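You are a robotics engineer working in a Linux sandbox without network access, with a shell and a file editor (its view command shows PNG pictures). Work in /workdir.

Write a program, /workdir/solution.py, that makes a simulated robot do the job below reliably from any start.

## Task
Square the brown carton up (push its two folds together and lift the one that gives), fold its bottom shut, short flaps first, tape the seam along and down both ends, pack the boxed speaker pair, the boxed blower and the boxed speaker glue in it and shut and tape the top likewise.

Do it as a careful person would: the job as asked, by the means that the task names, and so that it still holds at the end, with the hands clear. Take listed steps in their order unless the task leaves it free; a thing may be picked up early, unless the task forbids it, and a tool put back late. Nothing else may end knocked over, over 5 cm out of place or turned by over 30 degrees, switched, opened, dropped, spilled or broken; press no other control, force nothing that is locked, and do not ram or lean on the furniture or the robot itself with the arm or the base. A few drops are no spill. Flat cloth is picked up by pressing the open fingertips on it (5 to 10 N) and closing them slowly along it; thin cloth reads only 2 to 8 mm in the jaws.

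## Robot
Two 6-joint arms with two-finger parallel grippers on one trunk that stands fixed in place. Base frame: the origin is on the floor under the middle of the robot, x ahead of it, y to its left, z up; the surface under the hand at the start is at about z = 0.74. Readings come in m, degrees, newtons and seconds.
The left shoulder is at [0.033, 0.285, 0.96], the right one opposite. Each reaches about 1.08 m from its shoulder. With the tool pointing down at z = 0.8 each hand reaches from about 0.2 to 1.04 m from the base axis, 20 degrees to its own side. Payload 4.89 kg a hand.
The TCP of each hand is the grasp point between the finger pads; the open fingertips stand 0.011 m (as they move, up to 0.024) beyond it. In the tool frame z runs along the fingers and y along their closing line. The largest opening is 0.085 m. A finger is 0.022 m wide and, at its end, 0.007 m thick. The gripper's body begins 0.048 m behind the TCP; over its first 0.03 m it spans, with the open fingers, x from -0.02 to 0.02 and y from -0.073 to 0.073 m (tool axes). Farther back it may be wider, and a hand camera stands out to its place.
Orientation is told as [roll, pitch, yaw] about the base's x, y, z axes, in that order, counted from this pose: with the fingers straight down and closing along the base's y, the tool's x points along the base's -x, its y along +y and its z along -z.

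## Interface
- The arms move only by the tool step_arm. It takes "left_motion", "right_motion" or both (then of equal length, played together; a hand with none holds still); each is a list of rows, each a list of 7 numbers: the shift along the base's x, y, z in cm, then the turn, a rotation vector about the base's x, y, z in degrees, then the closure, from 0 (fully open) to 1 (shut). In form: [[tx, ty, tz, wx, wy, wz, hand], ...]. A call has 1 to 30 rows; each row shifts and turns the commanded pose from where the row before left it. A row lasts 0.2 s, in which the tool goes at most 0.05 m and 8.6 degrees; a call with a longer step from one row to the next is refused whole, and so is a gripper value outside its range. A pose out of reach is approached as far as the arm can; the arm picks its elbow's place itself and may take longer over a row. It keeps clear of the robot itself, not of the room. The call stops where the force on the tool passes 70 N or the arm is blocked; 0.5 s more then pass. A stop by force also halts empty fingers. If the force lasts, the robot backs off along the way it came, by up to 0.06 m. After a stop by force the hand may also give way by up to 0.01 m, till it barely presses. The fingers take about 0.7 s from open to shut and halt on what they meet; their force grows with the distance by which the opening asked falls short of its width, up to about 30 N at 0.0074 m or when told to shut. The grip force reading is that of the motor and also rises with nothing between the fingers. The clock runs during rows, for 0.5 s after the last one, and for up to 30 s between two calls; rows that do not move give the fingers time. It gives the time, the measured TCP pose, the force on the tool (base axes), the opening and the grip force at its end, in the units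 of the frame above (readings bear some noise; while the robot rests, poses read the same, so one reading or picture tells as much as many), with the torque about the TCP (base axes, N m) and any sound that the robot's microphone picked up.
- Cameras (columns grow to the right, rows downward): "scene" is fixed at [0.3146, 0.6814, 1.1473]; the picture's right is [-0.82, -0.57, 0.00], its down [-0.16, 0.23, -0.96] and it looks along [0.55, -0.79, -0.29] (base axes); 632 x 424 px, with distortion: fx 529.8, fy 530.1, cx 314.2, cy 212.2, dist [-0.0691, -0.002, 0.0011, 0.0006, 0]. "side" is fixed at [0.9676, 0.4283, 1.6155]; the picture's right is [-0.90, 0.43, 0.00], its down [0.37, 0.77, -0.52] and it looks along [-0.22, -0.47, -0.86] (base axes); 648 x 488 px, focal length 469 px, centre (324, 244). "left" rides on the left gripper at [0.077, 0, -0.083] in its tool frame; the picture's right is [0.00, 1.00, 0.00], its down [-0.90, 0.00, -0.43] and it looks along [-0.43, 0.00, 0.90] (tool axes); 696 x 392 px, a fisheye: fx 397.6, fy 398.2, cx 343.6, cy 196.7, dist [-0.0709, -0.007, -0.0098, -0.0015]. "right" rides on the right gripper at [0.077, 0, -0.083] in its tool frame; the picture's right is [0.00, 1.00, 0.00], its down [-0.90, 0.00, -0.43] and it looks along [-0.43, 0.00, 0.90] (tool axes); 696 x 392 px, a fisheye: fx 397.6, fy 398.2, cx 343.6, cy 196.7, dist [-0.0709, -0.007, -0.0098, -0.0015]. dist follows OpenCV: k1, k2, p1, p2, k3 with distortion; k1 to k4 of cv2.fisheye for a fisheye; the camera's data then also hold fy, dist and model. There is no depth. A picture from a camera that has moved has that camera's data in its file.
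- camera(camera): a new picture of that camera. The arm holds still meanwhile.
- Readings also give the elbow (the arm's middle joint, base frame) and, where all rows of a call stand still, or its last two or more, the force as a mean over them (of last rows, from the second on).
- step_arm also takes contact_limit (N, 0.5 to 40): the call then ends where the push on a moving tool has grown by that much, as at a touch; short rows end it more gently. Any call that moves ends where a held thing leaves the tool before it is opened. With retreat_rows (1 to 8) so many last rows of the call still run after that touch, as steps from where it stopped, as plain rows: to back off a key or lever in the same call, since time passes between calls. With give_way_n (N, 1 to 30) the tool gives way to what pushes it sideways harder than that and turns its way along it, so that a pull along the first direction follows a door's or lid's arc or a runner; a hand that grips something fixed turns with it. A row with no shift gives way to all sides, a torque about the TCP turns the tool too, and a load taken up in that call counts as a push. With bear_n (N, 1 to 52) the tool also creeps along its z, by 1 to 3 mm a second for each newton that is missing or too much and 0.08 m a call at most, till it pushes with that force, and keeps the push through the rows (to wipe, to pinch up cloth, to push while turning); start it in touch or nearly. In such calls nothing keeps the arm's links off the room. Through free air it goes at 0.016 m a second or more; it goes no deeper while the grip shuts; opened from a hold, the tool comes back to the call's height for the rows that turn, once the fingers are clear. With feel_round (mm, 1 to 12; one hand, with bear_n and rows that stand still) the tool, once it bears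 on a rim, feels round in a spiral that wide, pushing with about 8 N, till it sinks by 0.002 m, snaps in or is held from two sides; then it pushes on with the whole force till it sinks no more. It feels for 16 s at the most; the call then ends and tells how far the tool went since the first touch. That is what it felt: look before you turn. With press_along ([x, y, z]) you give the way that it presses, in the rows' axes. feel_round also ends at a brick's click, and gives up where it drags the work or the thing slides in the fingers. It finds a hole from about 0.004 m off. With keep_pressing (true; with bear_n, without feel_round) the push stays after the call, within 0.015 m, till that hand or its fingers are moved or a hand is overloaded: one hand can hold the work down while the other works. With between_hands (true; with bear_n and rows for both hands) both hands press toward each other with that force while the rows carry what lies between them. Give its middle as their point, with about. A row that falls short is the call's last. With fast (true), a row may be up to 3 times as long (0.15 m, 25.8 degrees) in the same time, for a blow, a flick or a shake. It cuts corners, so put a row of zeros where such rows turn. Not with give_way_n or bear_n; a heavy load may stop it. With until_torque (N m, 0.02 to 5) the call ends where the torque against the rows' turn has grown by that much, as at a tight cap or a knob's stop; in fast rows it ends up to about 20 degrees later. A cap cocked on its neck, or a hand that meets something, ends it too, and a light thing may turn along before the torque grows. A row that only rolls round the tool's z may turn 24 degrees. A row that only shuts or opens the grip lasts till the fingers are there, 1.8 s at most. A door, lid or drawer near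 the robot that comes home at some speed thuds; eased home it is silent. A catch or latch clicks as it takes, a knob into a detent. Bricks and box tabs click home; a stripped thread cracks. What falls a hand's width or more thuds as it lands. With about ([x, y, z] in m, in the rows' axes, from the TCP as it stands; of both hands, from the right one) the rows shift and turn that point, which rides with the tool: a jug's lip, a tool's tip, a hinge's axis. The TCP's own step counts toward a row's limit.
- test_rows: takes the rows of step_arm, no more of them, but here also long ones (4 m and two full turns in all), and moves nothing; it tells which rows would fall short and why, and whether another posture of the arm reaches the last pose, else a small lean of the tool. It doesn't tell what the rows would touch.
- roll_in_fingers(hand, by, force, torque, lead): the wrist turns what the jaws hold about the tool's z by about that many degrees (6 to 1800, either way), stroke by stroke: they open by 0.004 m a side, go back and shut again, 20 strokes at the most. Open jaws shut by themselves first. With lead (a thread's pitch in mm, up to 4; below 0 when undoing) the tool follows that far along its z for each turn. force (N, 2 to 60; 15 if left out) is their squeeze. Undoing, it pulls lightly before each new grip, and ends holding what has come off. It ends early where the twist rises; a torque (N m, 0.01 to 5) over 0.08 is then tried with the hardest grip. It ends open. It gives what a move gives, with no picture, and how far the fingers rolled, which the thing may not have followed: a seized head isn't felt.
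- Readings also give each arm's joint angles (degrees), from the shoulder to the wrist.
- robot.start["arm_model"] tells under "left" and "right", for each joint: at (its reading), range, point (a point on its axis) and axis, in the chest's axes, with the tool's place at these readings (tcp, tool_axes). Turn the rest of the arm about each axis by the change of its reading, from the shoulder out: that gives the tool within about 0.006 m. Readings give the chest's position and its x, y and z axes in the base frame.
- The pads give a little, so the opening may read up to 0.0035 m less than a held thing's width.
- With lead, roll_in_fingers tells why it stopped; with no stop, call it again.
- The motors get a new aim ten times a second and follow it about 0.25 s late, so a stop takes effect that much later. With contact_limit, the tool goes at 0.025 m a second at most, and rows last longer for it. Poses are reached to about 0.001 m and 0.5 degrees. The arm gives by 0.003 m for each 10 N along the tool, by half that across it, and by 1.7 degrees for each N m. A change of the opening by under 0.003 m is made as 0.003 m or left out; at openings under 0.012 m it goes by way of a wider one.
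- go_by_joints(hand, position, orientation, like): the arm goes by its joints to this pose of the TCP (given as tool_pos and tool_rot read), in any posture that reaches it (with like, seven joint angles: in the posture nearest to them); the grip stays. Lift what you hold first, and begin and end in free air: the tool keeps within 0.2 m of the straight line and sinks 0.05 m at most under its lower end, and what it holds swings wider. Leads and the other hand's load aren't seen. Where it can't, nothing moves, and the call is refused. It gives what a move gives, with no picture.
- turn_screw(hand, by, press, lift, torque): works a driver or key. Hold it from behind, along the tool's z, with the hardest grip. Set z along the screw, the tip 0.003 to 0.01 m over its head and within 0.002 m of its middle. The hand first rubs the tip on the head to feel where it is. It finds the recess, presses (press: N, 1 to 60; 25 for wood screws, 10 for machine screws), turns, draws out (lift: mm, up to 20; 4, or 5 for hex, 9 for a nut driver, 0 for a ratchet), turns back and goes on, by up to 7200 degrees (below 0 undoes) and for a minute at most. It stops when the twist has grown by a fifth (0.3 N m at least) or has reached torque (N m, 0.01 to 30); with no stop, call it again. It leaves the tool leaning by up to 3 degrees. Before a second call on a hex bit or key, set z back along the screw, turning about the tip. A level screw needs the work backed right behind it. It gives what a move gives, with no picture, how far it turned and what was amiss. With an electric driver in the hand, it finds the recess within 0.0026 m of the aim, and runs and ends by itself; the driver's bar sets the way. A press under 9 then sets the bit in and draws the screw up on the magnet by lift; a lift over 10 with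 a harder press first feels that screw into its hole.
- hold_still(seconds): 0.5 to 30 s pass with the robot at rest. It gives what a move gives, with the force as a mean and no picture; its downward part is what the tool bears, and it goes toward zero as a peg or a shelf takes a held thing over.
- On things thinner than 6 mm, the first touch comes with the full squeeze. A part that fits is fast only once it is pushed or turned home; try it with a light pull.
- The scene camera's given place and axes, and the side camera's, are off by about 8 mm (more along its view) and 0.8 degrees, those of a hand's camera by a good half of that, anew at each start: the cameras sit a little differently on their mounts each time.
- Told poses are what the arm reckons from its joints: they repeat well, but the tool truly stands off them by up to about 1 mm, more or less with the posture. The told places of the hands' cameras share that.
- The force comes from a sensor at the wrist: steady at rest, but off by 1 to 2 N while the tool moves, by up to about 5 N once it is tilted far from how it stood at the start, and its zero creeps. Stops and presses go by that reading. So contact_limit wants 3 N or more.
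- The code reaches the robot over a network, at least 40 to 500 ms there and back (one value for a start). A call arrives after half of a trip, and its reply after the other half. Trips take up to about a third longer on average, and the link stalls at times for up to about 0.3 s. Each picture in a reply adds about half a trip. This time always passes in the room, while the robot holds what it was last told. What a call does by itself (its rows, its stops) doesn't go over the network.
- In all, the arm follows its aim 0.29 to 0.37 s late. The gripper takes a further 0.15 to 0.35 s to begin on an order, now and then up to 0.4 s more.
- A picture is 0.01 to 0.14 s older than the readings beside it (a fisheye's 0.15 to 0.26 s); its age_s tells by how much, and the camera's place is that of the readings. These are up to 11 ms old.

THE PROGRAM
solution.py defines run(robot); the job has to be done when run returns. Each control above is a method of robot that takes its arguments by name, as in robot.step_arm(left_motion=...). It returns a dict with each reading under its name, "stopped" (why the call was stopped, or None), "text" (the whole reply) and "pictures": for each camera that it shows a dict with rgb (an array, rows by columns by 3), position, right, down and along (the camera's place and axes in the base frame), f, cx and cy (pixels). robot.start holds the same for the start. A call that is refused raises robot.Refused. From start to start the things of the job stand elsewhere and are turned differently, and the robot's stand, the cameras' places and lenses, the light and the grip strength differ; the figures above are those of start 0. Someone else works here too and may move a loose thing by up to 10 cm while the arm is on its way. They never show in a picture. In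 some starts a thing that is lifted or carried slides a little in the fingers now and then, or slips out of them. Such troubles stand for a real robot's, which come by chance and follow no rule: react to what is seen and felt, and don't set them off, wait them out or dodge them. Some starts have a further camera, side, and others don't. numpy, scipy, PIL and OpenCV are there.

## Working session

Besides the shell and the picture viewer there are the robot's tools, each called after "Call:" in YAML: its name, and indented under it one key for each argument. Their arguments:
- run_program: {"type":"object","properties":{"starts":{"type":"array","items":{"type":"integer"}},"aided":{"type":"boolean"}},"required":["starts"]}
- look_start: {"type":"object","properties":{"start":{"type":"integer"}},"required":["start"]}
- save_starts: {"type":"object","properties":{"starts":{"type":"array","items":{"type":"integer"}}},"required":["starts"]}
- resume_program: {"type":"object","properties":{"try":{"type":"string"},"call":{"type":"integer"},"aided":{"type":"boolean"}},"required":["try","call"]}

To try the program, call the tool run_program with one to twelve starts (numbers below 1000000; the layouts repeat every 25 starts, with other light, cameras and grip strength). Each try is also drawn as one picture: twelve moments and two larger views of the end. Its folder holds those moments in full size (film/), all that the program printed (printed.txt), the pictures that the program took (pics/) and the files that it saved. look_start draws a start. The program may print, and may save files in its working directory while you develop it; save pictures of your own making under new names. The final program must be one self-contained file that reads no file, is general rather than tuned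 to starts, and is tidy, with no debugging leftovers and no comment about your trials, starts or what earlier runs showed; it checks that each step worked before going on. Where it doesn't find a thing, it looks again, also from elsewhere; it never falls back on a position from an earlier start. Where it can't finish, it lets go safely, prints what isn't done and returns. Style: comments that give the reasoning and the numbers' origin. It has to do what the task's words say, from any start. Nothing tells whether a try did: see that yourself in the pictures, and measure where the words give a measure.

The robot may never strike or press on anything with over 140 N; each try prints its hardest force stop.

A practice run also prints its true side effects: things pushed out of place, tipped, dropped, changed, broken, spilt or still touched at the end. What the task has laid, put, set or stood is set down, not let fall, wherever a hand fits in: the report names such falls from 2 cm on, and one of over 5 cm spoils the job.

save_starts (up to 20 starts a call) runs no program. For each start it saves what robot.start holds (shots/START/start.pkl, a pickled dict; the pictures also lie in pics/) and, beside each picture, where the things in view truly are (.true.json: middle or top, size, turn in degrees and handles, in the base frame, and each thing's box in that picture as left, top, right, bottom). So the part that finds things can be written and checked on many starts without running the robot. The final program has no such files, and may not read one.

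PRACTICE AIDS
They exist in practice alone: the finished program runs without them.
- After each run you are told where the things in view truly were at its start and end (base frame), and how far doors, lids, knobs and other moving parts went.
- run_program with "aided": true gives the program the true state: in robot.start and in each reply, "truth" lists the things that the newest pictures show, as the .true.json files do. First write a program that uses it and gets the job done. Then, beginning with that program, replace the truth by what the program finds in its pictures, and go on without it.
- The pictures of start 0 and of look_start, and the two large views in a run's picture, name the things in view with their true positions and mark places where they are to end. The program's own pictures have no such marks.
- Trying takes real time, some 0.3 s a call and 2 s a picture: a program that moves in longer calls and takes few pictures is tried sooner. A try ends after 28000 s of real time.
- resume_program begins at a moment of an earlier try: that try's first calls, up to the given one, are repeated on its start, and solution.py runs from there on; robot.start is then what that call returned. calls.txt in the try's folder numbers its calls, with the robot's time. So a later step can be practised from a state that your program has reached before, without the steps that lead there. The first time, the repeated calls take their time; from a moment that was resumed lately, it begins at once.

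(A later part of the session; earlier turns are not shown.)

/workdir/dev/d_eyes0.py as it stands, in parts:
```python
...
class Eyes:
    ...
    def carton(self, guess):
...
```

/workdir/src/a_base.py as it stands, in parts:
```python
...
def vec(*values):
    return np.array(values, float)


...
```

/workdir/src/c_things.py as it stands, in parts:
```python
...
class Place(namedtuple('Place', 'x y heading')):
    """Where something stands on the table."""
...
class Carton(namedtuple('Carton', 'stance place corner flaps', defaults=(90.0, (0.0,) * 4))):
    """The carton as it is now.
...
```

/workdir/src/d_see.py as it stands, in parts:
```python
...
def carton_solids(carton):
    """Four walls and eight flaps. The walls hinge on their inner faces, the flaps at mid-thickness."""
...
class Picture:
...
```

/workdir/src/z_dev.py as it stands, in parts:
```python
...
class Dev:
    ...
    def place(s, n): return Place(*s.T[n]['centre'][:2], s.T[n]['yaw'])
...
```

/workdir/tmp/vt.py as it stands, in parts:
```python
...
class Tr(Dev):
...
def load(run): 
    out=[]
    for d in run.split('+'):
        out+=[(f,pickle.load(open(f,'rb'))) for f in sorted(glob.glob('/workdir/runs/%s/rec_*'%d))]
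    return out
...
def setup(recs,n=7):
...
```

```bash
cd /workdir; cat src/h_plan.py src/i_job.py src/z_dev.py src/build.py dev/d_eyes0.py; cat tmp/lib.py tmp/vt.py tmp/recs.py tmp/tr.sh
```

```text
# ---------------------------------------------------------------------------------------------
# Making room: the boxes go to the left, where they are out of the way and can be picked up
# ---------------------------------------------------------------------------------------------

def outline(heading, size):
    """Points around a rectangle about the origin, 25 mm apart at most."""
    corners = [vec(sx * size[0], sy * size[1], 0) / 2 for sx, sy in ((1, 1), (-1, 1), (-1, -1), (1, -1))]
    points = [np.linspace(a, b, math.ceil(norm(b - a) / 0.025), endpoint=False)
              for a, b in zip(corners, corners[1:] + corners[:1])]
    return (np.vstack(points) @ rot(Z, heading).T)[:, :2]


def distance_to(points, place, size):
    """How far points lie outside a rectangle (below zero: inside)."""
    over = np.abs((points - place[:2]) @ place.Q[:2, :2]) - np.asarray(size[:2]) / 2
    return norm(np.maximum(over, 0)) + np.minimum(over.max(-1), 0)


def flat_footprint(carton):
    return (Place(*carton.place.at(0, -(LENGTH + WIDTH) / 2, 0)[:2], carton.place.heading),
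            (HEIGHT + 2 * FLAP, LENGTH + WIDTH))


def shortfall(wanted, value):
    return np.maximum(0, wanted - value)


def plan_room(boxes, table, obstacles):
    """Where the boxes should lie, as they are turned now; those that lie well stay."""
    grid = np.stack(np.meshgrid(np.arange(0.5, 1.05, 0.01), np.arange(0.1, 0.5, 0.01)), -1).reshape(-1, 2)
    spots, shapes, costs = {}, {}, {}
    for name, place in boxes.items():
        spots[name] = np.vstack([place[:2], grid])
        shapes[name] = spots[name][:, None] + outline(place.heading, BOXES[name])
        way = norm(spots[name] - place[:2])
        # The hands work up to y = 0.15 beside the carton; an upright hand reaches 0.88 m out.
        cost = (10 * shortfall(0.15, shapes[name][..., 1].min(1))
                + 20 * shortfall(0.025, table.margin(shapes[name]).min(1))
                + 8 * shortfall(norm(spots[name] - (MIRROR @ SHOULDER)[:2]), 0.88)
                + 0.05 * way + 0.08 * (way > 0))
        for obstacle in obstacles:
            cost += 10 * shortfall(0.05, distance_to(shapes[name], *obstacle).min(1))
        costs[name] = cost

    def cost_among(name, others):
        # A finger needs 20 mm between two boxes; ask for more, as sliding is not exact.
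        return costs[name] + sum(6 * shortfall(0.035, distance_to(shapes[name], place, BOXES[other]).min(1))
                                 for other, place in others.items() if other != name)

    best, chance = (np.inf, boxes), np.random.default_rng(0)
    for attempt in range(12):
        picks = {name: 0 if attempt == 0 else chance.choice(np.argsort(costs[name])[:150]) for name in boxes}
        for name in list(chance.permutation(list(boxes))) * 3:
            plan = {n: Place(*spots[n][picks[n]], boxes[n].heading) for n in boxes}
            picks[name] = cost_among(name, plan).argmin()
        plan = {n: Place(*spots[n][picks[n]], boxes[n].heading) for n in boxes}
        total = sum(costs[n][picks[n]] + cost_among(n, plan)[picks[n]] for n in boxes)
        best = min(best, (total, plan), key=lambda entry: entry[0])
    return best[1]


def next_slide(boxes, plan, obstacles):
    """The box that can go to its planned place most freely, and the legs of its way."""
    options = []
    for name, place in boxes.items():
        x, y = vec(*plan[name][:2]) - place[:2]
        if math.hypot(x, y) < 0.001:
            continue
        others = obstacles + [(boxes[other], BOXES[other]) for other in boxes if other != name]
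        for bend in ((x / 2, y / 2), (0, y), (x, 0), (x / 2, y), (x, y / 2)):
            way = np.vstack([np.linspace((0, 0), bend, 12), np.linspace(bend, (x, y), 12)])
            swept = place[:2] + way[:, None] + outline(place.heading, BOXES[name])
            rub = sum(shortfall(0.01, distance_to(swept, *other).min(1)).sum() for other in others)
            legs = [vec(*bend, 0), vec(x - bend[0], y - bend[1], 0)]
            options.append((rub + 0.01 * sum(map(norm, legs)), name, legs))
    return min(options, key=lambda option: option[0])[1:] if options else None


# ---------------------------------------------------------------------------------------------
# The job
# ---------------------------------------------------------------------------------------------

class Job:
    def __init__(self, robot):
        self.arms = Arms(robot)
        self.eyes = Eyes(self.arms)
        self.table = self.carton = self.gun = self.gun_home = self.bench = self.grip = None
        self.boxes = {}

    def steps(self):
        return [('look the table over', self.survey),
                ('make room', self.make_room),
                ('square the carton up', self.square),
                ('stand it on its head', self.upend),
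                ("fold the bottom's short flaps", self.fold_short),
                ("fold the bottom's long flaps", self.fold_long),
                ('tape the bottom', self.tape),
                ('turn the carton over', self.turn_over),
                ('pack the boxes', self.pack),
                ("fold the top's short flaps", self.fold_short),
                ("fold the top's long flaps", self.fold_long),
                ('tape the top', self.tape)]

    def look(self, **expected):
        self.carton = self.eyes.carton(self.carton._replace(**expected))
        return self.carton

    def survey(self):
        self.table, self.carton, self.boxes, self.gun = self.eyes.survey()
        self.gun_home = self.gun
        # Turned by -22 degrees, both ends of the seam are within the gun hand's range.
        self.bench = Place(self.table.edge(-0.06) + 0.1, -0.06, -22)

    def make_room(self):
        for _ in range(8):
            obstacles = [flat_footprint(self.carton)]
            move = next_slide(self.boxes, plan_room(self.boxes, self.table, obstacles), obstacles)
            if not move:
                return
            name, legs = move
            place = self.boxes[name]
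            slide(self.arms, 'left', place.at(0, 0, BOXES[name][2]), [leg for leg in legs if norm(leg) > 0.001])
            self.boxes[name] = Place(*(place.at(0, 0, 0) + sum(legs))[:2], place.heading)
            self.boxes = self.eyes.boxes(self.boxes, name)

    def square(self):
        gun = np.vstack([self.gun.at(*ROLL)[:2] + ROLL_RADIUS * vec(cos(a), sin(a)) for a in range(0, 360, 20)]
                        + [self.gun.at(*(HANDLE + vec(x, 0.012, 0)))[:2] for x in (-0.065, 0, 0.065)])
        place = self.look().place
        goal = Place(self.bench.x, max(-0.05, gun[:, 1].max() + 0.055 + LENGTH + WIDTH), 0)
        folds = {'left': fold_finger(place, 'left', 0.01, 0.05), 'right': fold_finger(place, 'right', -0.38, 0.05)}
        room = distance_to(gun, *flat_footprint(self.carton)).min()
        if room < 0.05 or any(span(hand, folds[hand]) > STRETCH - 0.005 for hand in HANDS):
            # Pushed at its middle, it slides without turning.
            middle = vec(0, -(LENGTH + WIDTH) / 2, 0.008)
            slide(self.arms, 'right', place.at(*middle), [goal.at(*middle) - place.at(*middle)])
            place = self.look(place=Place(*(goal.at(*middle) - place.Q @ middle)[:2], place.heading)).place
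        open_up(self.arms, place, goal)
        self.look(place=goal, corner=50)
        overbend(self.arms, self.carton, 137)
        self.look(corner=90)

    def upend(self):
        lying = self.carton.place
        middle = Place(*lying.at(0, -LENGTH / 2 - WIDTH / 2 * cos(self.carton.corner), 0)[:2], lying.heading)
        goal = self.bench._replace(heading=10)
        quarter_turn(self.arms, middle, FLANK + BOARD / 2, goal, HEIGHT / 2 + FLAP - 0.001, END + BOARD / 2, 0.17)
        self.look(stance='upended', place=goal._replace(heading=goal.heading - 90))
        swivel(self.arms, self.carton, self.bench)
        self.look(place=self.bench)

    def fold_short(self):
        bend_short_flaps(self.arms, self.look())
        crease_near_flap(self.arms, self.look(flaps=(0, 50, 0, 50)))
        self.look(flaps=(0, 50, 0, 95))

    def fold_long(self):
        fold_long_flaps(self.arms, self.carton)
        self.look(flaps=(45, 88, 45, 95))

    def tape(self):
        self.gun = self.eyes.gun(self.gun)
        self.grip = self.eyes.grip(take_gun(self.arms, self.gun))
        tape_seam(self.arms, self.look(), self.grip)
        return_gun(self.arms, self.eyes.grip(self.grip), self.gun_home)
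        self.look(flaps=(90, 90, 90, 95))
        self.eyes.tape(self.carton)

    def turn_over(self):
        half, midway = FLANK + BOARD / 2, self.bench._replace(heading=-10)
        quarter_turn(self.arms, self.carton.place, HEIGHT / 2 + FLAP - 0.001, midway, END + BOARD / 2, half, 0.18)
        quarter_turn(self.arms, midway, END + BOARD / 2, self.bench, (HEIGHT + BOARD) / 2, half, 0.15)
        self.look(stance='upright', place=self.bench, corner=180 - self.carton.corner, flaps=(0, 0, 0, 0))

    def pack(self):
        for name in BOXES:
            self.boxes = self.eyes.boxes(self.boxes, name)
            place = self.boxes[name]
            period = 90 if name == 'speaker glue' else 180
            pick_box(self.arms, name, place._replace(heading=nearest_angle(place.heading, self.bench.heading, period)))
            stow_box(self.arms, name, self.carton)
            del self.boxes[name]
            self.eyes.packed(self.carton, name)
            self.look()


def run(robot):
    job = Job(robot)
    for name, step in job.steps():
        step()
import pickle, io, base64, sys, traceback
class Dev:
    """wraps the robot: counts calls, keeps the truth, saves pictures and states"""
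    def __init__(s, robot, calls=0):
        s.r = robot; s.start = robot.start; s.calls = calls; s.T = {}; s.n = 0; s.take(robot.start); s.clock = 0
    def take(s, rep):
        for t in rep.get('truth') or []: s.T[t['name']] = t
        s.clock = rep.get('clock', getattr(s, 'clock', 0))
        return rep
    def __getattr__(s, name):
        def call(**kw):
            s.calls += 1; rep = s.take(getattr(s.r, name)(**kw))
            if name == 'step_arm':
                f = sys._getframe(1); names = []
                while f and len(names) < 2:
                    if f.f_code.co_name not in ('play', 'move', 'both', 'one', 'shift', 'set_opening'): names.append('%s:%d' % (f.f_code.co_name, f.f_lineno))
                    f = f.f_back
                hs = [h for h in HANDS if h + '_motion' in kw]
                with open('trace.txt', 'a') as o:
                    o.write('%d %s %s %s %s %s\n' % (s.calls, '<'.join(names), ' '.join('%s p%s F%s w%.3f' % (h[0].upper(), np.round(rep[h + '_tool_pos'], 3).tolist(), np.round(rep[h + '_wrist_force']).astype(int).tolist(), rep[h + '_width']) for h in hs).replace(', ', ',') + ''.join(' o%s' % np.round(rep[h + '_wrist_force']).astype(int).tolist() for h in HANDS if h not in hs and norm(vec(*rep[h + '_wrist_force'])) > 3).replace(', ', ','), s.brief(), (rep['stopped'] or '')[:60], ' '.join(re.findall(r'heard: .*', rep['text']))))
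            return rep
        return call
    def now(s, n): return s.T.get('brown carton ' + n, {}).get('now', -1)
    def brief(s):
        c = s.T.get('brown carton')
        if not c: return ''
        return 'C%s y%.0f t%.0f a%.0f b%s t%s' % (str(c['centre']).replace(' ', ''), c['yaw'], c['tilt'], 180 - s.now('back wall'), *['/'.join('%.0f' % s.now(w + ' ' + e + ' flap') for w in ws) for e, ws in (('bottom', ('front', 'right', 'back', 'left')), ('top', ('front', 'left', 'back', 'right')))])
    def say(s, *a):
        def f(x):
            if isinstance(x, float): return '%.3f' % x if abs(x) < 1.5 else '%.1f' % x
            if isinstance(x, (tuple, list, np.ndarray)): return '(' + ' '.join(f(v) for v in x) + ')'
            return str(x)
        print('[%d]' % s.calls, *[f(x) for x in a])
    def record(s, tag, guess, pics, poses):
        def plain(x): return tuple(plain(v) for v in x) if isinstance(x, tuple) else {k: plain(v) for k, v in x.items()} if isinstance(x, dict) else x
        pickle.dump(dict(tag=tag, guess=plain(guess), pics=pics, poses=poses, truth=s.T), open('rec_%04d_%s.pkl' % (s.calls, tag), 'wb'))
    def carton(s, stance, like):
        c = s.T['brown carton']; f = vec(*c['centre']); a = 180 - s.now('back wall')
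        if stance == 'lying':
            h = c['yaw'] + 90
            return Carton(stance, Place(*(f + rot(Z, h) @ Y * 0.11)[:2], h), a)
        m = (f + vec(*s.T['brown carton back wall']['centre'])) / 2
        e, ws = ('bottom', ('front', 'right', 'back', 'left')) if stance == 'upended' else ('top', ('front', 'left', 'back', 'right'))
        return Carton(stance, Place(m[0], m[1], nearest_angle(c['yaw'], like, 180)), a if stance == 'upended' else 180 - a, tuple(s.now(w + ' ' + e + ' flap') for w in ws))
    def place(s, n): return Place(*s.T[n]['centre'][:2], s.T[n]['yaw'])
    def boxes(s, names): return {n: s.place('boxed ' + n) for n in names}
    def gun(s): return s.place('red tape gun')
    def grip(s, arms):
        g = s.T['red tape gun']; p, R, *_ = arms.measured('right'); v = R[:, 1]
        d = vec(*g['centre']) - vec(*g['handles'][0]); u = unit(d - v * (d @ v))
        G = np.column_stack([u, v, np.cross(u, v)]); pl = G.T @ (p - vec(*g['centre'])); Rl = G.T @ R
        s.say('grip', pl, bearing((-Rl[2, 2], Rl[0, 2]))); pl[1] = HANDLE[1]
        return Pose(pl, Rl)
    def edges(s):
        c = s.start['left_tool_pos']; c = s.T['brown carton']['centre']
        return min(EDGE_TABLE, key=lambda e: norm(vec(*e[0]) - c[:2]))[1]
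class P(pickle.Pickler):
    def persistent_id(s, o):
        if isinstance(o, Dev): return 'DEV'
        if isinstance(o, type) and globals().get(o.__name__) is o and o.__module__ == __name__: return o.__name__
class U(pickle.Unpickler):
    def persistent_load(s, n): return globals()[n]
def run(robot):
    global DEV
    DEV = Dev(robot, FROM_CALL)
    if STATE: job, T = U(io.BytesIO(base64.b64decode(STATE))).load(); DEV.T = {**T, **DEV.T}
    else: job = Job(DEV)
    for i, (name, step) in enumerate(job.steps()):
        if i < FIRST: continue
        with open('state_%02d_%d.pkl' % (i, DEV.calls), 'wb') as o: P(o).dump((job, DEV.T))
        if i >= LAST: break
        DEV.say('STEP %d' % i, name, 't=%.0f' % DEV.clock)
        try: step()
        except Trouble as e:
            DEV.say('TROUBLE', e, [(f.name, f.lineno) for f in traceback.extract_tb(e.__traceback__)][1:]); return
"""build.py [try step] [-last N]: writes ../solution.py (dev build)"""
import sys,glob,base64,re,os,json
a=sys.argv[1:]; last=99
if '-last' in a: i=a.index('-last'); last=int(a[i+1]); del a[i:i+2]
os.chdir(os.path.dirname(os.path.abspath(__file__)))
src=''.join(open(f).read() for f in sorted(glob.glob('[a-y]_*.py')))
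state,first,call='',0,0
if a:
    d=glob.glob('../runs/%03d_*'%int(a[0]))[0]; first=int(a[1]); f=glob.glob(d+'/state_%02d_*.pkl'%first)[0]
    call=int(re.search(r'_(\d+)\.pkl',f).group(1)); state=base64.b64encode(open(f,'rb').read()).decode()
    print('resume',os.path.basename(d),call)
src+='\n\n'+open('z_dev.py').read()+f'FIRST, LAST, FROM_CALL = {first}, {last}, {call}\nSTATE = {state!r}\nEDGE_TABLE = {json.load(open("edges.json"))}\n'
open('../solution.py','w').write(src); compile(src,'s','exec')
CAMERA_AT = vec(0.077, 0, -0.083)
CAMERA_AXES = Rotation.from_matrix(np.column_stack([Y, vec(-0.903, 0, -0.43), vec(-0.43, 0, 0.903)])).as_matrix()


def view(eye, target, spin=0):
    """The open hand's pose that has its camera at eye, looking at target, fingers beyond it."""
    along = unit(target - eye)
    right = unit(np.cross(Z, along))
    R = np.column_stack([right, np.cross(along, right), along]) @ rot(Z, spin) @ CAMERA_AXES.T
    return Pose(eye - R @ CAMERA_AT, R, WIDE)


class Table:
    def __init__(self, x, y): self.x, self.y = x, y
    def edge(self, y): return self.x
    def margin(self, points): return np.minimum(points[..., 0] - self.x, self.y - points[..., 1])


EDGES = {}
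class Eyes:
    """dev stand-in: takes the pictures, but answers from the truth"""
    def __init__(self, arms):
        self.arms = arms
    def shoot(self, tag, guess=None, **poses):
        arms = self.arms
        poses = {h: p._replace(width=None) if h in arms.holding else p for h, p in poses.items()}
        arms.move(**poses); arms.rest()
        pics = {}
        for h in poses:
            if h not in arms.holding:
                arms.adopt(h); pics[h] = arms.robot.camera(camera=h)['pictures'][h]
        DEV.record(tag, guess, pics, {h: tuple(arms.measured(h)) for h in HANDS})
    def survey(self):
        def up(x, y, z, yaw, lean=0): return Pose(vec(x, y, z), rot(Z, yaw) @ rot(Y, -lean) @ DOWN, WIDE)
        self.shoot('survey', left=up(0.6, 0.22, 1.1, 0), right=up(0.6, -0.42, 1.1, 0))
        self.shoot('survey', left=up(0.76, 0.2, 1.05, -50), right=up(0.74, -0.52, 1.05, 60))
        c = DEV.carton('lying', 0).place; t = c.at(0, -0.185, 0)
        self.shoot('calib', left=view(t + vec(-0.1, 0.12, 0.38), t), right=up(0.6, -0.62, 1.05, 0))
        self.shoot('calib', left=view(t + vec(-0.2, 0.05, 0.33), t, 60))
        self.shoot('calib', left=up(0.62, 0.25, 1.05, 0), right=view(t + vec(-0.12, -0.05, 0.38), t))
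        self.shoot('calib', right=view(t + vec(-0.05, -0.2, 0.33), t, 70))
        return Table(*DEV.edges()), DEV.carton('lying', 0), DEV.boxes(BOXES), DEV.gun()
    def carton(self, guess):
        if guess.stance == 'lying':
            at = guess.place.at; t = at(0, -0.11 - 0.075 * cos(guess.corner), 0.06 * sin(guess.corner))
            poses = dict(left=view(at(-0.2, 0.1, 0.38), t), right=view(at(-0.2, -0.4, 0.38), t))
        else:
            t = guess.at(0, 0, -0.02); Q = rot(Z, -22)
            poses = dict(left=view(t + Q @ vec(-0.2, 0.22, 0.3), t), right=view(t + Q @ vec(-0.13, -0.27, 0.3), t))
        self.shoot('carton', tuple(guess), **{h: p for h, p in poses.items() if h not in self.arms.holding})
        found = DEV.carton(guess.stance, guess.place.heading)
        DEV.say('look', found)
        return found
    def boxes(self, boxes, name):
        t = boxes[name].at(0, 0, 0.03)
        self.shoot('boxes', dict(boxes), left=view(t - 0.17 * outward('left', t) + 0.3 * Z, t))
        found = DEV.boxes(boxes); DEV.say(name, boxes[name], found[name])
        return found
    def gun(self, guess):
        self.shoot('gun', guess, right=view(guess.at(-0.15, 0, 0.35), guess.at(0, 0, 0.03)))
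        return DEV.gun()
    def grip(self, guess):
        hand = Pose(vec(0.66, -0.4, 1.0), rot(Y, -30) @ DOWN)
        t = hand.p + vec(0.08, 0, 0)
        self.shoot('grip', guess, left=view(t + vec(-0.04, 0.36, 0.12), t), right=hand)
        self.arms.move(left=Pose(vec(0.66, 0.15, 1.15), rot(Z, -60) @ DOWN))
        return DEV.grip(self.arms)
    def packed(self, carton, name):
        self.shoot('packed', (tuple(carton), name), left=view(carton.at(-0.06, 0, 0.24), carton.at(0.04, 0, -0.07)))
        t = DEV.T['boxed ' + name]; DEV.say(name, carton.Q.T @ (vec(*t['centre']) - carton.at(0, 0, 0)), t['yaw'], t['tilt'])
    def tape(self, carton):
        t = carton.at(END, 0, -0.02)
        self.shoot('tape', tuple(carton), right=view(carton.at(0.25, -0.22, 0.12), t))
        self.arms.move(right=Pose(carton.at(0, -0.28, 0.2), DOWN))


import glob,os
_s=''.join(open(f).read() for f in sorted(glob.glob('/workdir/src/[a-y]_*.py')))
exec(compile(_s,'lib_all','exec'))
open('/workdir/tmp/lib_all','w').write(_s)
np.set_printoptions(precision=4,suppress=True,linewidth=160)
from lib import *
import pickle,time
exec(open('/workdir/src/z_dev.py').read().split('class P(')[0])
class Tr(Dev):
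    def __init__(s,T): s.T=T
def load(run): 
    out=[]
    for d in run.split('+'):
        out+=[(f,pickle.load(open(f,'rb'))) for f in sorted(glob.glob('/workdir/runs/%s/rec_*'%d))]
    return out
def draw(p,solids,colours,rgb):
    im=cv2.resize(rgb[...,::-1].copy(),None,fx=2,fy=2,interpolation=cv2.INTER_CUBIC)
    im[cv2.resize(np.isnan(p.raw_tint[...,0]).astype(np.uint8),None,fx=2,fy=2)>0,0]=140
    c,n,f=p.find_edges(solids,colours,3); px=p.pixels(points_of(np.vstack(solids),c))
    for q,ff in zip(px,f): cv2.circle(im,tuple((2*q+0.5).round().astype(int).tolist()),1,(0,255,0) if abs(ff)<2 else (0,0,255),-1)
    return im[::-1,::-1]
def table_tint(pics):
    g=np.stack(np.meshgrid(np.arange(0.68,1.0,0.005),np.arange(-0.6,0.3,0.005),[TABLE]),-1)[:,:,0]
    t=np.vstack([p.sample(p.raw_tint,p.pixels(g)).reshape(-1,2) for p in pics]); b=np.concatenate([p.sample(p.brightness,p.pixels(g)).ravel() for p in pics])
    ok=np.isfinite(t[:,0]); t,b=t[ok],b[ok]
    return np.median(t[b>np.median(b)],0)
def setup(recs,n=7):
    cams={h:Camera() for h in HANDS}
    P=[[Picture(d,cams[h]) for h,d in r['pics'].items()] for f,r in recs[:6]]
    for h in HANDS: cams[h].table_tint=table_tint([p for ps in P[:2] for p in ps if p.camera is cams[h]])
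    c=Tr(recs[5][1]['truth']).carton('lying',0)
    pics=[p for ps in P for p in ps]
    t=time.time()
    F=fit(pics,lambda v:carton_solids(c._replace(place=Place(*v),corner=2.4)),vec(*c.place)+vec(0.005,-0.005,2),[0.05,0.05,20],('card',),list(cams.values()))
    print('calib',F.values-vec(*c.place),'%.2f'%F.match,F.points,'%.1fs'%(time.time()-t),*[cams[h].fault*[1e3,1e3,1e3,1,1,1] for h in HANDS],sep=' ')
    return cams,P,c._replace(place=Place(*F.values),corner=2.4)
"""recs.py out cols scale pattern... : sheet of the pictures in records"""
import sys,glob,pickle,cv2,numpy as np
out,cols,sc=sys.argv[1],int(sys.argv[2]),float(sys.argv[3]); ims=[]
for pat in sys.argv[4:]:
  for f in sorted(glob.glob('/workdir/runs/'+pat)):
    r=pickle.load(open(f,'rb'))
    for h,p in r['pics'].items():
        im=cv2.resize(p['rgb'][::-1,::-1,::-1].copy(),None,fx=sc,fy=sc,interpolation=cv2.INTER_AREA)
        cv2.putText(im,f.split('/')[-2][:3]+f.split('rec')[-1][:-4]+' '+h[0],(2,12),0,0.4,(0,255,255),1); ims.append(im)
while len(ims)%cols: ims.append(ims[0]*0)
cv2.imwrite(out,np.vstack([np.hstack(ims[i:i+cols]) for i in range(0,len(ims),cols)]))
#!/bin/bash
# tr.sh run from to
awk -v a=$2 -v b=$3 '$1>=a && $1<=b' runs/$1/trace.txt | sed 's/ w0.000//g; s/C\[[^ ]* //; s/ t90//; s/<[a-z_]*:[0-9]* / /; s/ t[-0-9]*\/[^ ]*//' | cut -c1-170
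```

```bash
cd /workdir; ls runs/049_start7 | grep rec_ | tr '\n' ' '; echo; ls runs | tail -20; nproc; python tmp/recs.py tmp/s.png 4 0.6 '049_start7/rec_00*'
```

```text
rec_0004_survey.pkl rec_0008_survey.pkl rec_0012_calib.pkl rec_0015_calib.pkl rec_0019_calib.pkl rec_0022_calib.pkl rec_0031_boxes.pkl rec_0040_boxes.pkl rec_0044_carton.pkl rec_0053_carton.pkl rec_0077_carton.pkl rec_0089_carton.pkl rec_0106_carton.pkl rec_0115_carton.pkl rec_0119_carton.pkl rec_0127_carton.pkl rec_0136_carton.pkl rec_0162_carton.pkl rec_0165_gun.pkl rec_0173_grip.pkl rec_0177_carton.pkl rec_0253_grip.pkl rec_0263_carton.pkl rec_0266_tape.pkl rec_0299_carton.pkl rec_0302_boxes.pkl rec_0315_packed.pkl rec_0319_carton.pkl rec_0322_boxes.pkl rec_0335_packed.pkl rec_0339_carton.pkl rec_0342_boxes.pkl rec_0355_packed.pkl rec_0359_carton.pkl rec_0363_carton.pkl rec_0371_carton.pkl rec_0380_carton.pkl rec_0407_carton.pkl rec_0410_gun.pkl rec_0418_grip.pkl rec_0422_carton.pkl rec_0487_grip.pkl rec_0497_carton.pkl rec_0500_tape.pkl 
035_start24
036_start24
037_start24
038_start24
039_start24
040_start24
041_start24
042_start24
043_start24
044_start24
045_start24
046_start24
047_start24
048_start0
048_start12
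048_start3
048_start7
049_start0
049_start3
049_start7
2
```

View /workdir/tmp/s.png

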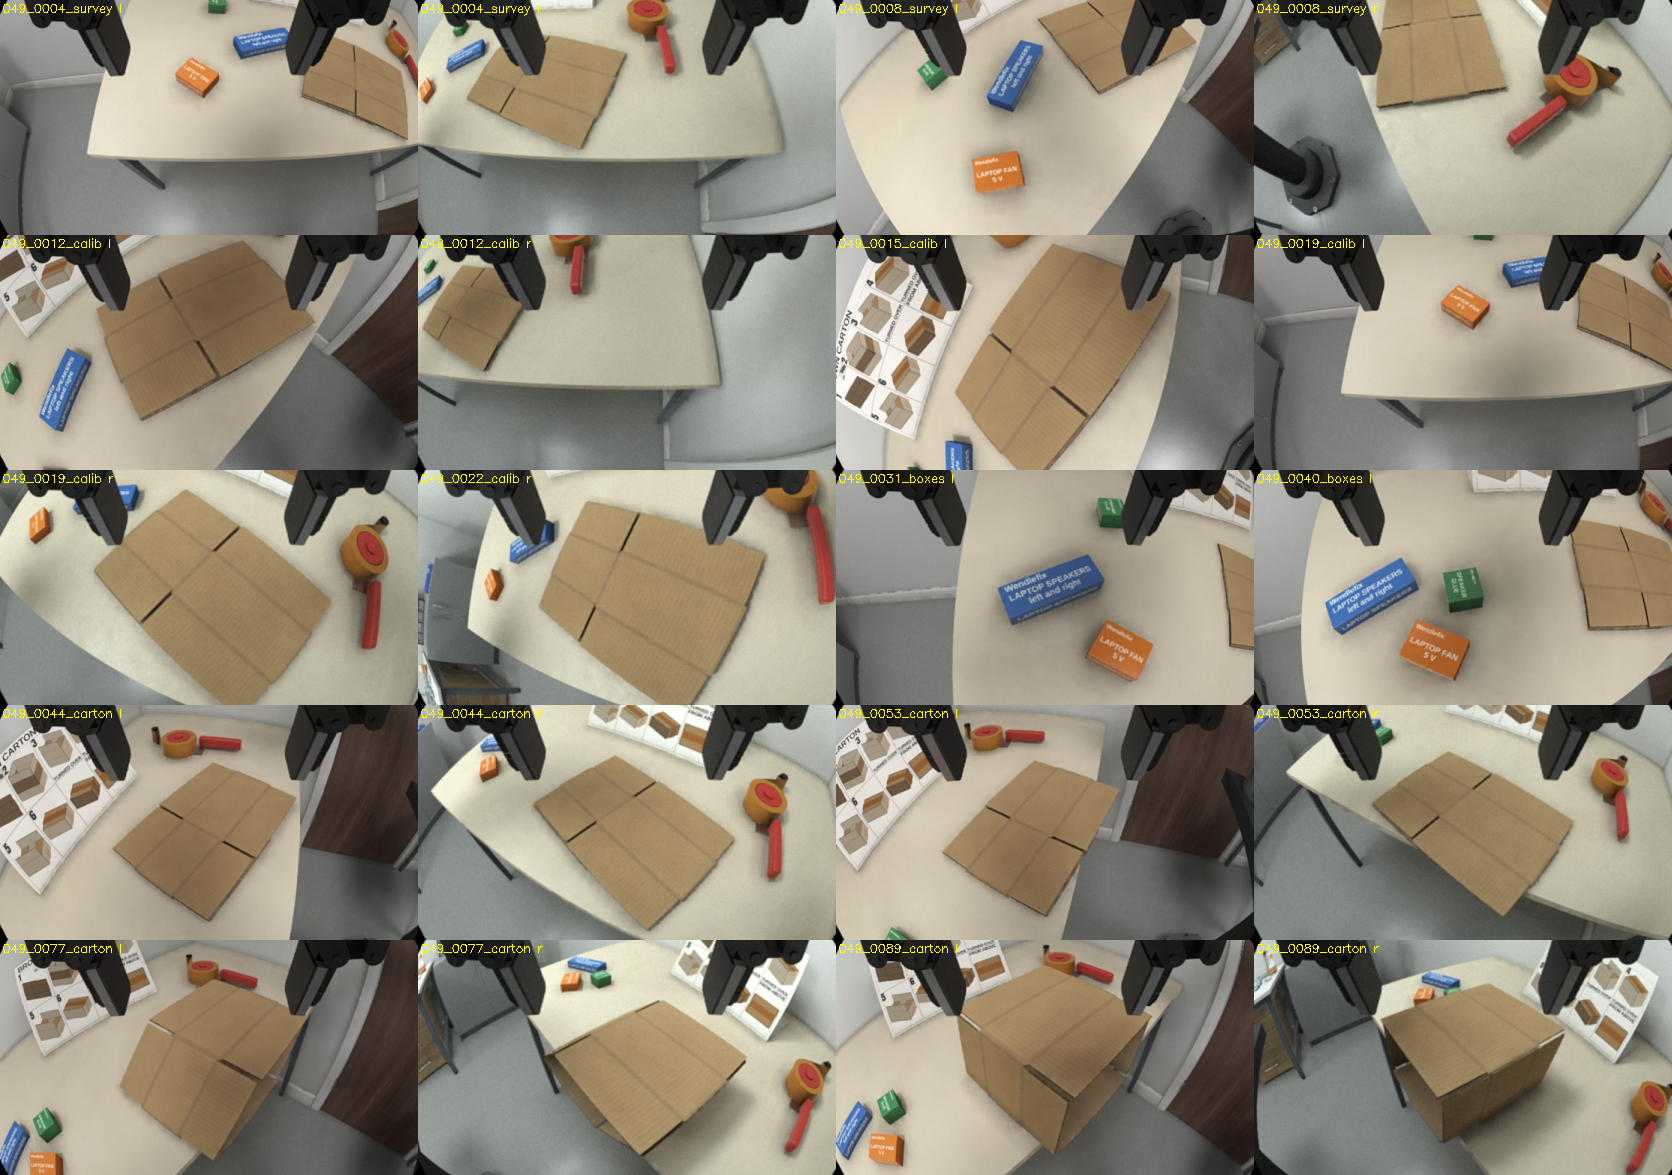

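```bash
cd /workdir; python tmp/recs.py tmp/s.png 5 0.5 '049_start7/rec_0[1-3]*'
cat > tmp/t1.py <<'E'
from vt import *
import sys
for run in sys.argv[1:]:
    recs=load(run); cams,P,c0=setup(recs)
    for f,r in recs[6:]:
        if r['tag']!='carton': continue
        g=r['guess']; g=Carton(g[0],Place(*g[1]),g[2],g[3]); T=Tr(r['truth']).carton(g.stance,g.place.heading)
        pics=[Picture(d,cams[h]) for h,d in r['pics'].items()]
        if g.corner<10: g=g._replace(corner=2.4)
        def of(v): return g._replace(place=Place(*v[:3]),corner=v[3],flaps=tuple(v[4:]))
        t=time.time()
        F=fit(pics,lambda v:carton_solids(of(v)),vec(*g.place,g.corner,*g.flaps),[0.02,0.02,8,8 if g.corner>10 else 0.2,*[3 if a==0 else 12 for a in g.flaps]],('card','tape'))
        tv=vec(*T.place,T.corner,*(T.flaps if g.stance!='lying' else (0,)*4))
        e=F.values-tv; e0=vec(*g.place,g.corner,*g.flaps)-tv
        print(f[-15:-11],g.stance[:5],len(pics),'err %5.1f %5.1f %4.1f c%5.1f'%(e[0]*1e3,e[1]*1e3,e[2],e[3]),'fl',e[4:].round().astype(int),'true',tv[3:].round().astype(int),'guess off %.0f %.0f %.0f'%(e0[0]*1e3,e0[1]*1e3,e0[2]),'m%.2f n%d %.1fs'%(F.match,F.points,time.time()-t))
E
cd tmp; python t1.py 049_start7 043_start24+044_start24+046_start24
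```

```text
calib [ 0.0024 -0.0014 -0.3739] 0.98 1808 0.5s [-1.3784  0.9312  1.2977 -0.0595  0.0482  0.1546] [-0.0254  1.3676  1.0405  0.0343 -0.299  -0.0759]
0044 lying 2 err   1.8  -1.9 -0.5 c  0.5 fl [ 4 -4 -1 -1] true [2 0 0 0 0] guess off 0 0 0 m0.98 n586 0.1s
0053 lying 2 err   1.6  -1.3 -0.3 c  0.4 fl [ 5 -4 -1  0] true [2 0 0 0 0] guess off -2 -2 -5 m0.98 n586 0.1s
0077 lying 2 err   1.2  -1.1 -0.2 c  0.9 fl [ 6  2 -5  0] true [41  0  0  0  0] guess off 0 5 0 m0.94 n435 0.1s
0089 lying 2 err   1.2  -1.2  0.2 c  0.5 fl [0 2 1 0] true [82  0  0  0  0] guess off -1 1 0 m0.89 n398 0.1s
0106 upend 2 err   1.2  -0.7  0.3 c -0.2 fl [ 0 -2  0 -1] true [90  0  0  0  0] guess off -2 -1 0 m0.93 n399 0.1s
0115 upend 2 err   0.1  -0.6  0.3 c -0.4 fl [ 0 -2  0  1] true [90  0  0  0  0] guess off 0 -0 0 m0.96 n424 0.1s
0119 upend 2 err   0.1  -0.7  0.2 c -0.4 fl [-1 -2  0  1] true [90  0  0  0  0] guess off 0 0 0 m0.97 n426 0.1s
0127 upend 2 err   0.2  -0.1 -0.5 c -0.1 fl [ 0 -3  0 -6] true [87 -2 51 -1 49] guess off 7 -1 1 m0.97 n470 0.1s
0136 upend 2 err   0.8  -0.7  0.1 c -0.3 fl [  0  -4   0 -20] true [ 87  -1  50  -1 117] guess off -1 -7 -3 m0.97 n455 0.1s
0162 upend 2 err  -0.7  -1.6  0.3 c -0.6 fl [-3 -4 -3  6] true [88 51 89 53 91] guess off 1 2 -1 m0.83 n429 0.1s
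0177 upend 1 err   0.4  -2.5  0.0 c -0.7 fl [0 0 1 1] true [88 51 89 53 91] guess off 0 0 0 m0.98 n246 0.1s
0263 upend 2 err   0.9  -1.6  0.6 c -0.4 fl [ -8 -10  -3   6] true [88 90 90 90 91] guess off -2 -1 0 m0.91 n454 0.1s
0299 uprig 2 err  -0.1  -0.0  0.4 c -0.1 fl [ 0 -2  0  1] true [92  1  0  1  0] guess off 1 0 1 m0.93 n477 0.1s
0319 uprig 2 err   0.1  -0.1  0.5 c -0.2 fl [-1 -1  1  1] true [92  1  0  1  0] guess off 0 0 0 m0.92 n474 0.1s
0339 uprig 2 err  -0.1  -0.0  0.4 c -0.1 fl [ 0 -2  1  1] true [92  1  0  1  0] guess off 0 0 0 m0.94 n488 0.1s
0359 uprig 2 err   0.1  -0.1  0.4 c -0.2 fl [ 0 -1  1  1] true [92  1  0  1  0] guess off 0 0 0 m0.94 n484 0.1s
0363 uprig 2 err   0.0   0.0  0.4 c -0.1 fl [ 0 -1  1  1] true [92  1  0  1  0] guess off 0 0 0 m0.93 n489 0.1s
0371 uprig 2 err   0.3  -0.2  0.0 c -0.0 fl [ 0 -2  0  0] true [92  1 49  1 48] guess off 1 0 -1 m0.95 n524 0.1s
0380 uprig 2 err  -0.1   0.0  0.3 c  0.1 fl [ 0 -1  0  7] true [92  1 48  1 90] guess off 3 4 3 m0.94 n538 0.1s
0407 uprig 2 err  -0.2  -0.2 -0.4 c -0.1 fl [ 0 -5  0  6] true [92 51 89 53 90] guess off 2 2 -2 m0.94 n575 0.1s
0422 uprig 1 err   0.3  -1.0 -0.4 c  0.0 fl [-1 -5  0  0] true [92 51 89 53 90] guess off 0 0 0 m0.94 n292 0.1s
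0497 uprig 2 err   0.2  -0.7 -0.2 c -0.1 fl [-4 -8 -6  6] true [92 90 90 90 90] guess off -1 -1 0 m0.95 n576 0.1s
calib [ 0.001  -0.0006 -0.1487] 0.98 2205 0.5s [-4.2276  1.3849 -5.5021 -0.1528 -0.2328 -0.444 ] [ 2.9147 -2.6371  2.0541 -0.3118 -0.1583 -0.346 ]
0053 lying 2 err   1.1  -0.9 -0.3 c  0.4 fl [ 4 -4  0  0] true [2 0 0 0 0] guess off 0 0 0 m0.99 n594 0.1s
0053 lying 2 err   1.0  -0.6 -0.3 c  0.4 fl [ 4 -4 -1 -1] true [2 0 0 0 0] guess off 0 0 0 m0.99 n596 0.1s
0076 lying 2 err   1.3  -1.2 -0.3 c  0.9 fl [ 3  1 -1  1] true [41  0  0  0  0] guess off -0 4 0 m0.92 n424 0.1s
0087 lying 2 err   2.5  -1.0 -0.1 c  1.0 fl [-2  2  1  1] true [81  0  0  0  0] guess off -1 2 0 m0.88 n401 0.1s
0104 upend 2 err   1.1  -0.6  0.1 c -0.2 fl [ 0 -1  0  0] true [90  0  0  0  0] guess off -1 -1 0 m0.95 n393 0.1s
0113 upend 2 err   0.2  -0.8  0.6 c -0.4 fl [ 0 -1  0 -1] true [89  0  1  0  0] guess off 0 -1 0 m0.92 n386 0.1s
0117 upend 2 err   0.0  -0.7  0.6 c -0.4 fl [ 0 -1  0 -1] true [89  0  1  0  0] guess off 0 0 0 m0.92 n391 0.1s
0125 upend 2 err  -0.5  -0.1 -0.4 c -0.1 fl [-1 -3  0 -8] true [87 -2 50 -2 48] guess off 8 -2 1 m0.93 n455 0.1s
0134 upend 2 err   0.1  -0.7 -0.5 c -0.3 fl [  0  -3  -1 -22] true [ 87  -1  50  -1 119] guess off -4 -7 -4 m0.94 n439 0.1s
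0169 upend 2 err  -0.3  -0.8 -0.1 c -0.3 fl [-4 -4  0  4] true [88 51 89 53 92] guess off 1 2 -1 m0.93 n468 0.1s
0184 upend 1 err   0.4  -2.3  0.2 c -1.0 fl [0 0 2 0] true [88 51 89 53 92] guess off 0 0 0 m0.97 n245 0.1s
0184 upend 1 err   0.1  -2.5  0.2 c -1.2 fl [0 0 2 0] true [88 51 89 53 92] guess off 0 0 0 m0.98 n246 0.1s
0258 upend 2 err  -0.0  -0.3 -0.1 c -0.2 fl [-7 -8 -2  4] true [87 90 90 90 92] guess off 0 1 0 m0.94 n483 0.1s
0289 uprig 2 err  -0.2  -0.2  0.3 c -0.1 fl [ 0 -1  1  0] true [92  1  0  1  0] guess off 0 -1 2 m0.93 n482 0.1s
0309 uprig 2 err  -0.1   0.3  0.3 c -0.1 fl [ 0 -1  1  0] true [92  1  0  1  0] guess off 0 1 0 m0.93 n480 0.1s
0329 uprig 2 err  -0.1   0.3  0.2 c -0.1 fl [ 0 -1  1  0] true [92  1  0  1  0] guess off 0 0 0 m0.95 n486 0.1s
0349 uprig 2 err  -0.6   0.3  0.2 c -0.1 fl [ 1 -1  1  0] true [92  1  0  1  0] guess off -1 0 0 m0.94 n481 0.1s
0353 uprig 2 err  -0.5   0.2  0.3 c -0.2 fl [ 1 -1  1  0] true [92  1  0  1  0] guess off 0 0 0 m0.94 n488 0.1s
0361 uprig 2 err  -0.5  -0.1 -0.1 c -0.0 fl [ 0 -3  0  0] true [92  1 50  1 49] guess off 1 0 -1 m0.95 n533 0.1s
0370 uprig 2 err   0.1   0.5  0.0 c  0.1 fl [ 0 -2  0  9] true [92  1 50  1 88] guess off 1 5 3 m0.95 n537 0.1s
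0399 uprig 2 err  -0.6  -0.2 -0.5 c -0.0 fl [ 0 -4  0  7] true [92 50 89 52 89] guess off -1 -5 -3 m0.91 n539 0.1s
0414 uprig 1 err  -0.5   0.0 -0.5 c -0.0 fl [-1 -5  0  0] true [92 50 89 52 89] guess off 0 0 0 m0.92 n289 0.1s
0485 uprig 2 err  -0.7  -0.4 -0.5 c -0.3 fl [-3 -7 -6  7] true [93 90 90 90 90] guess off -1 -1 0 m0.94 n565 0.1s
```

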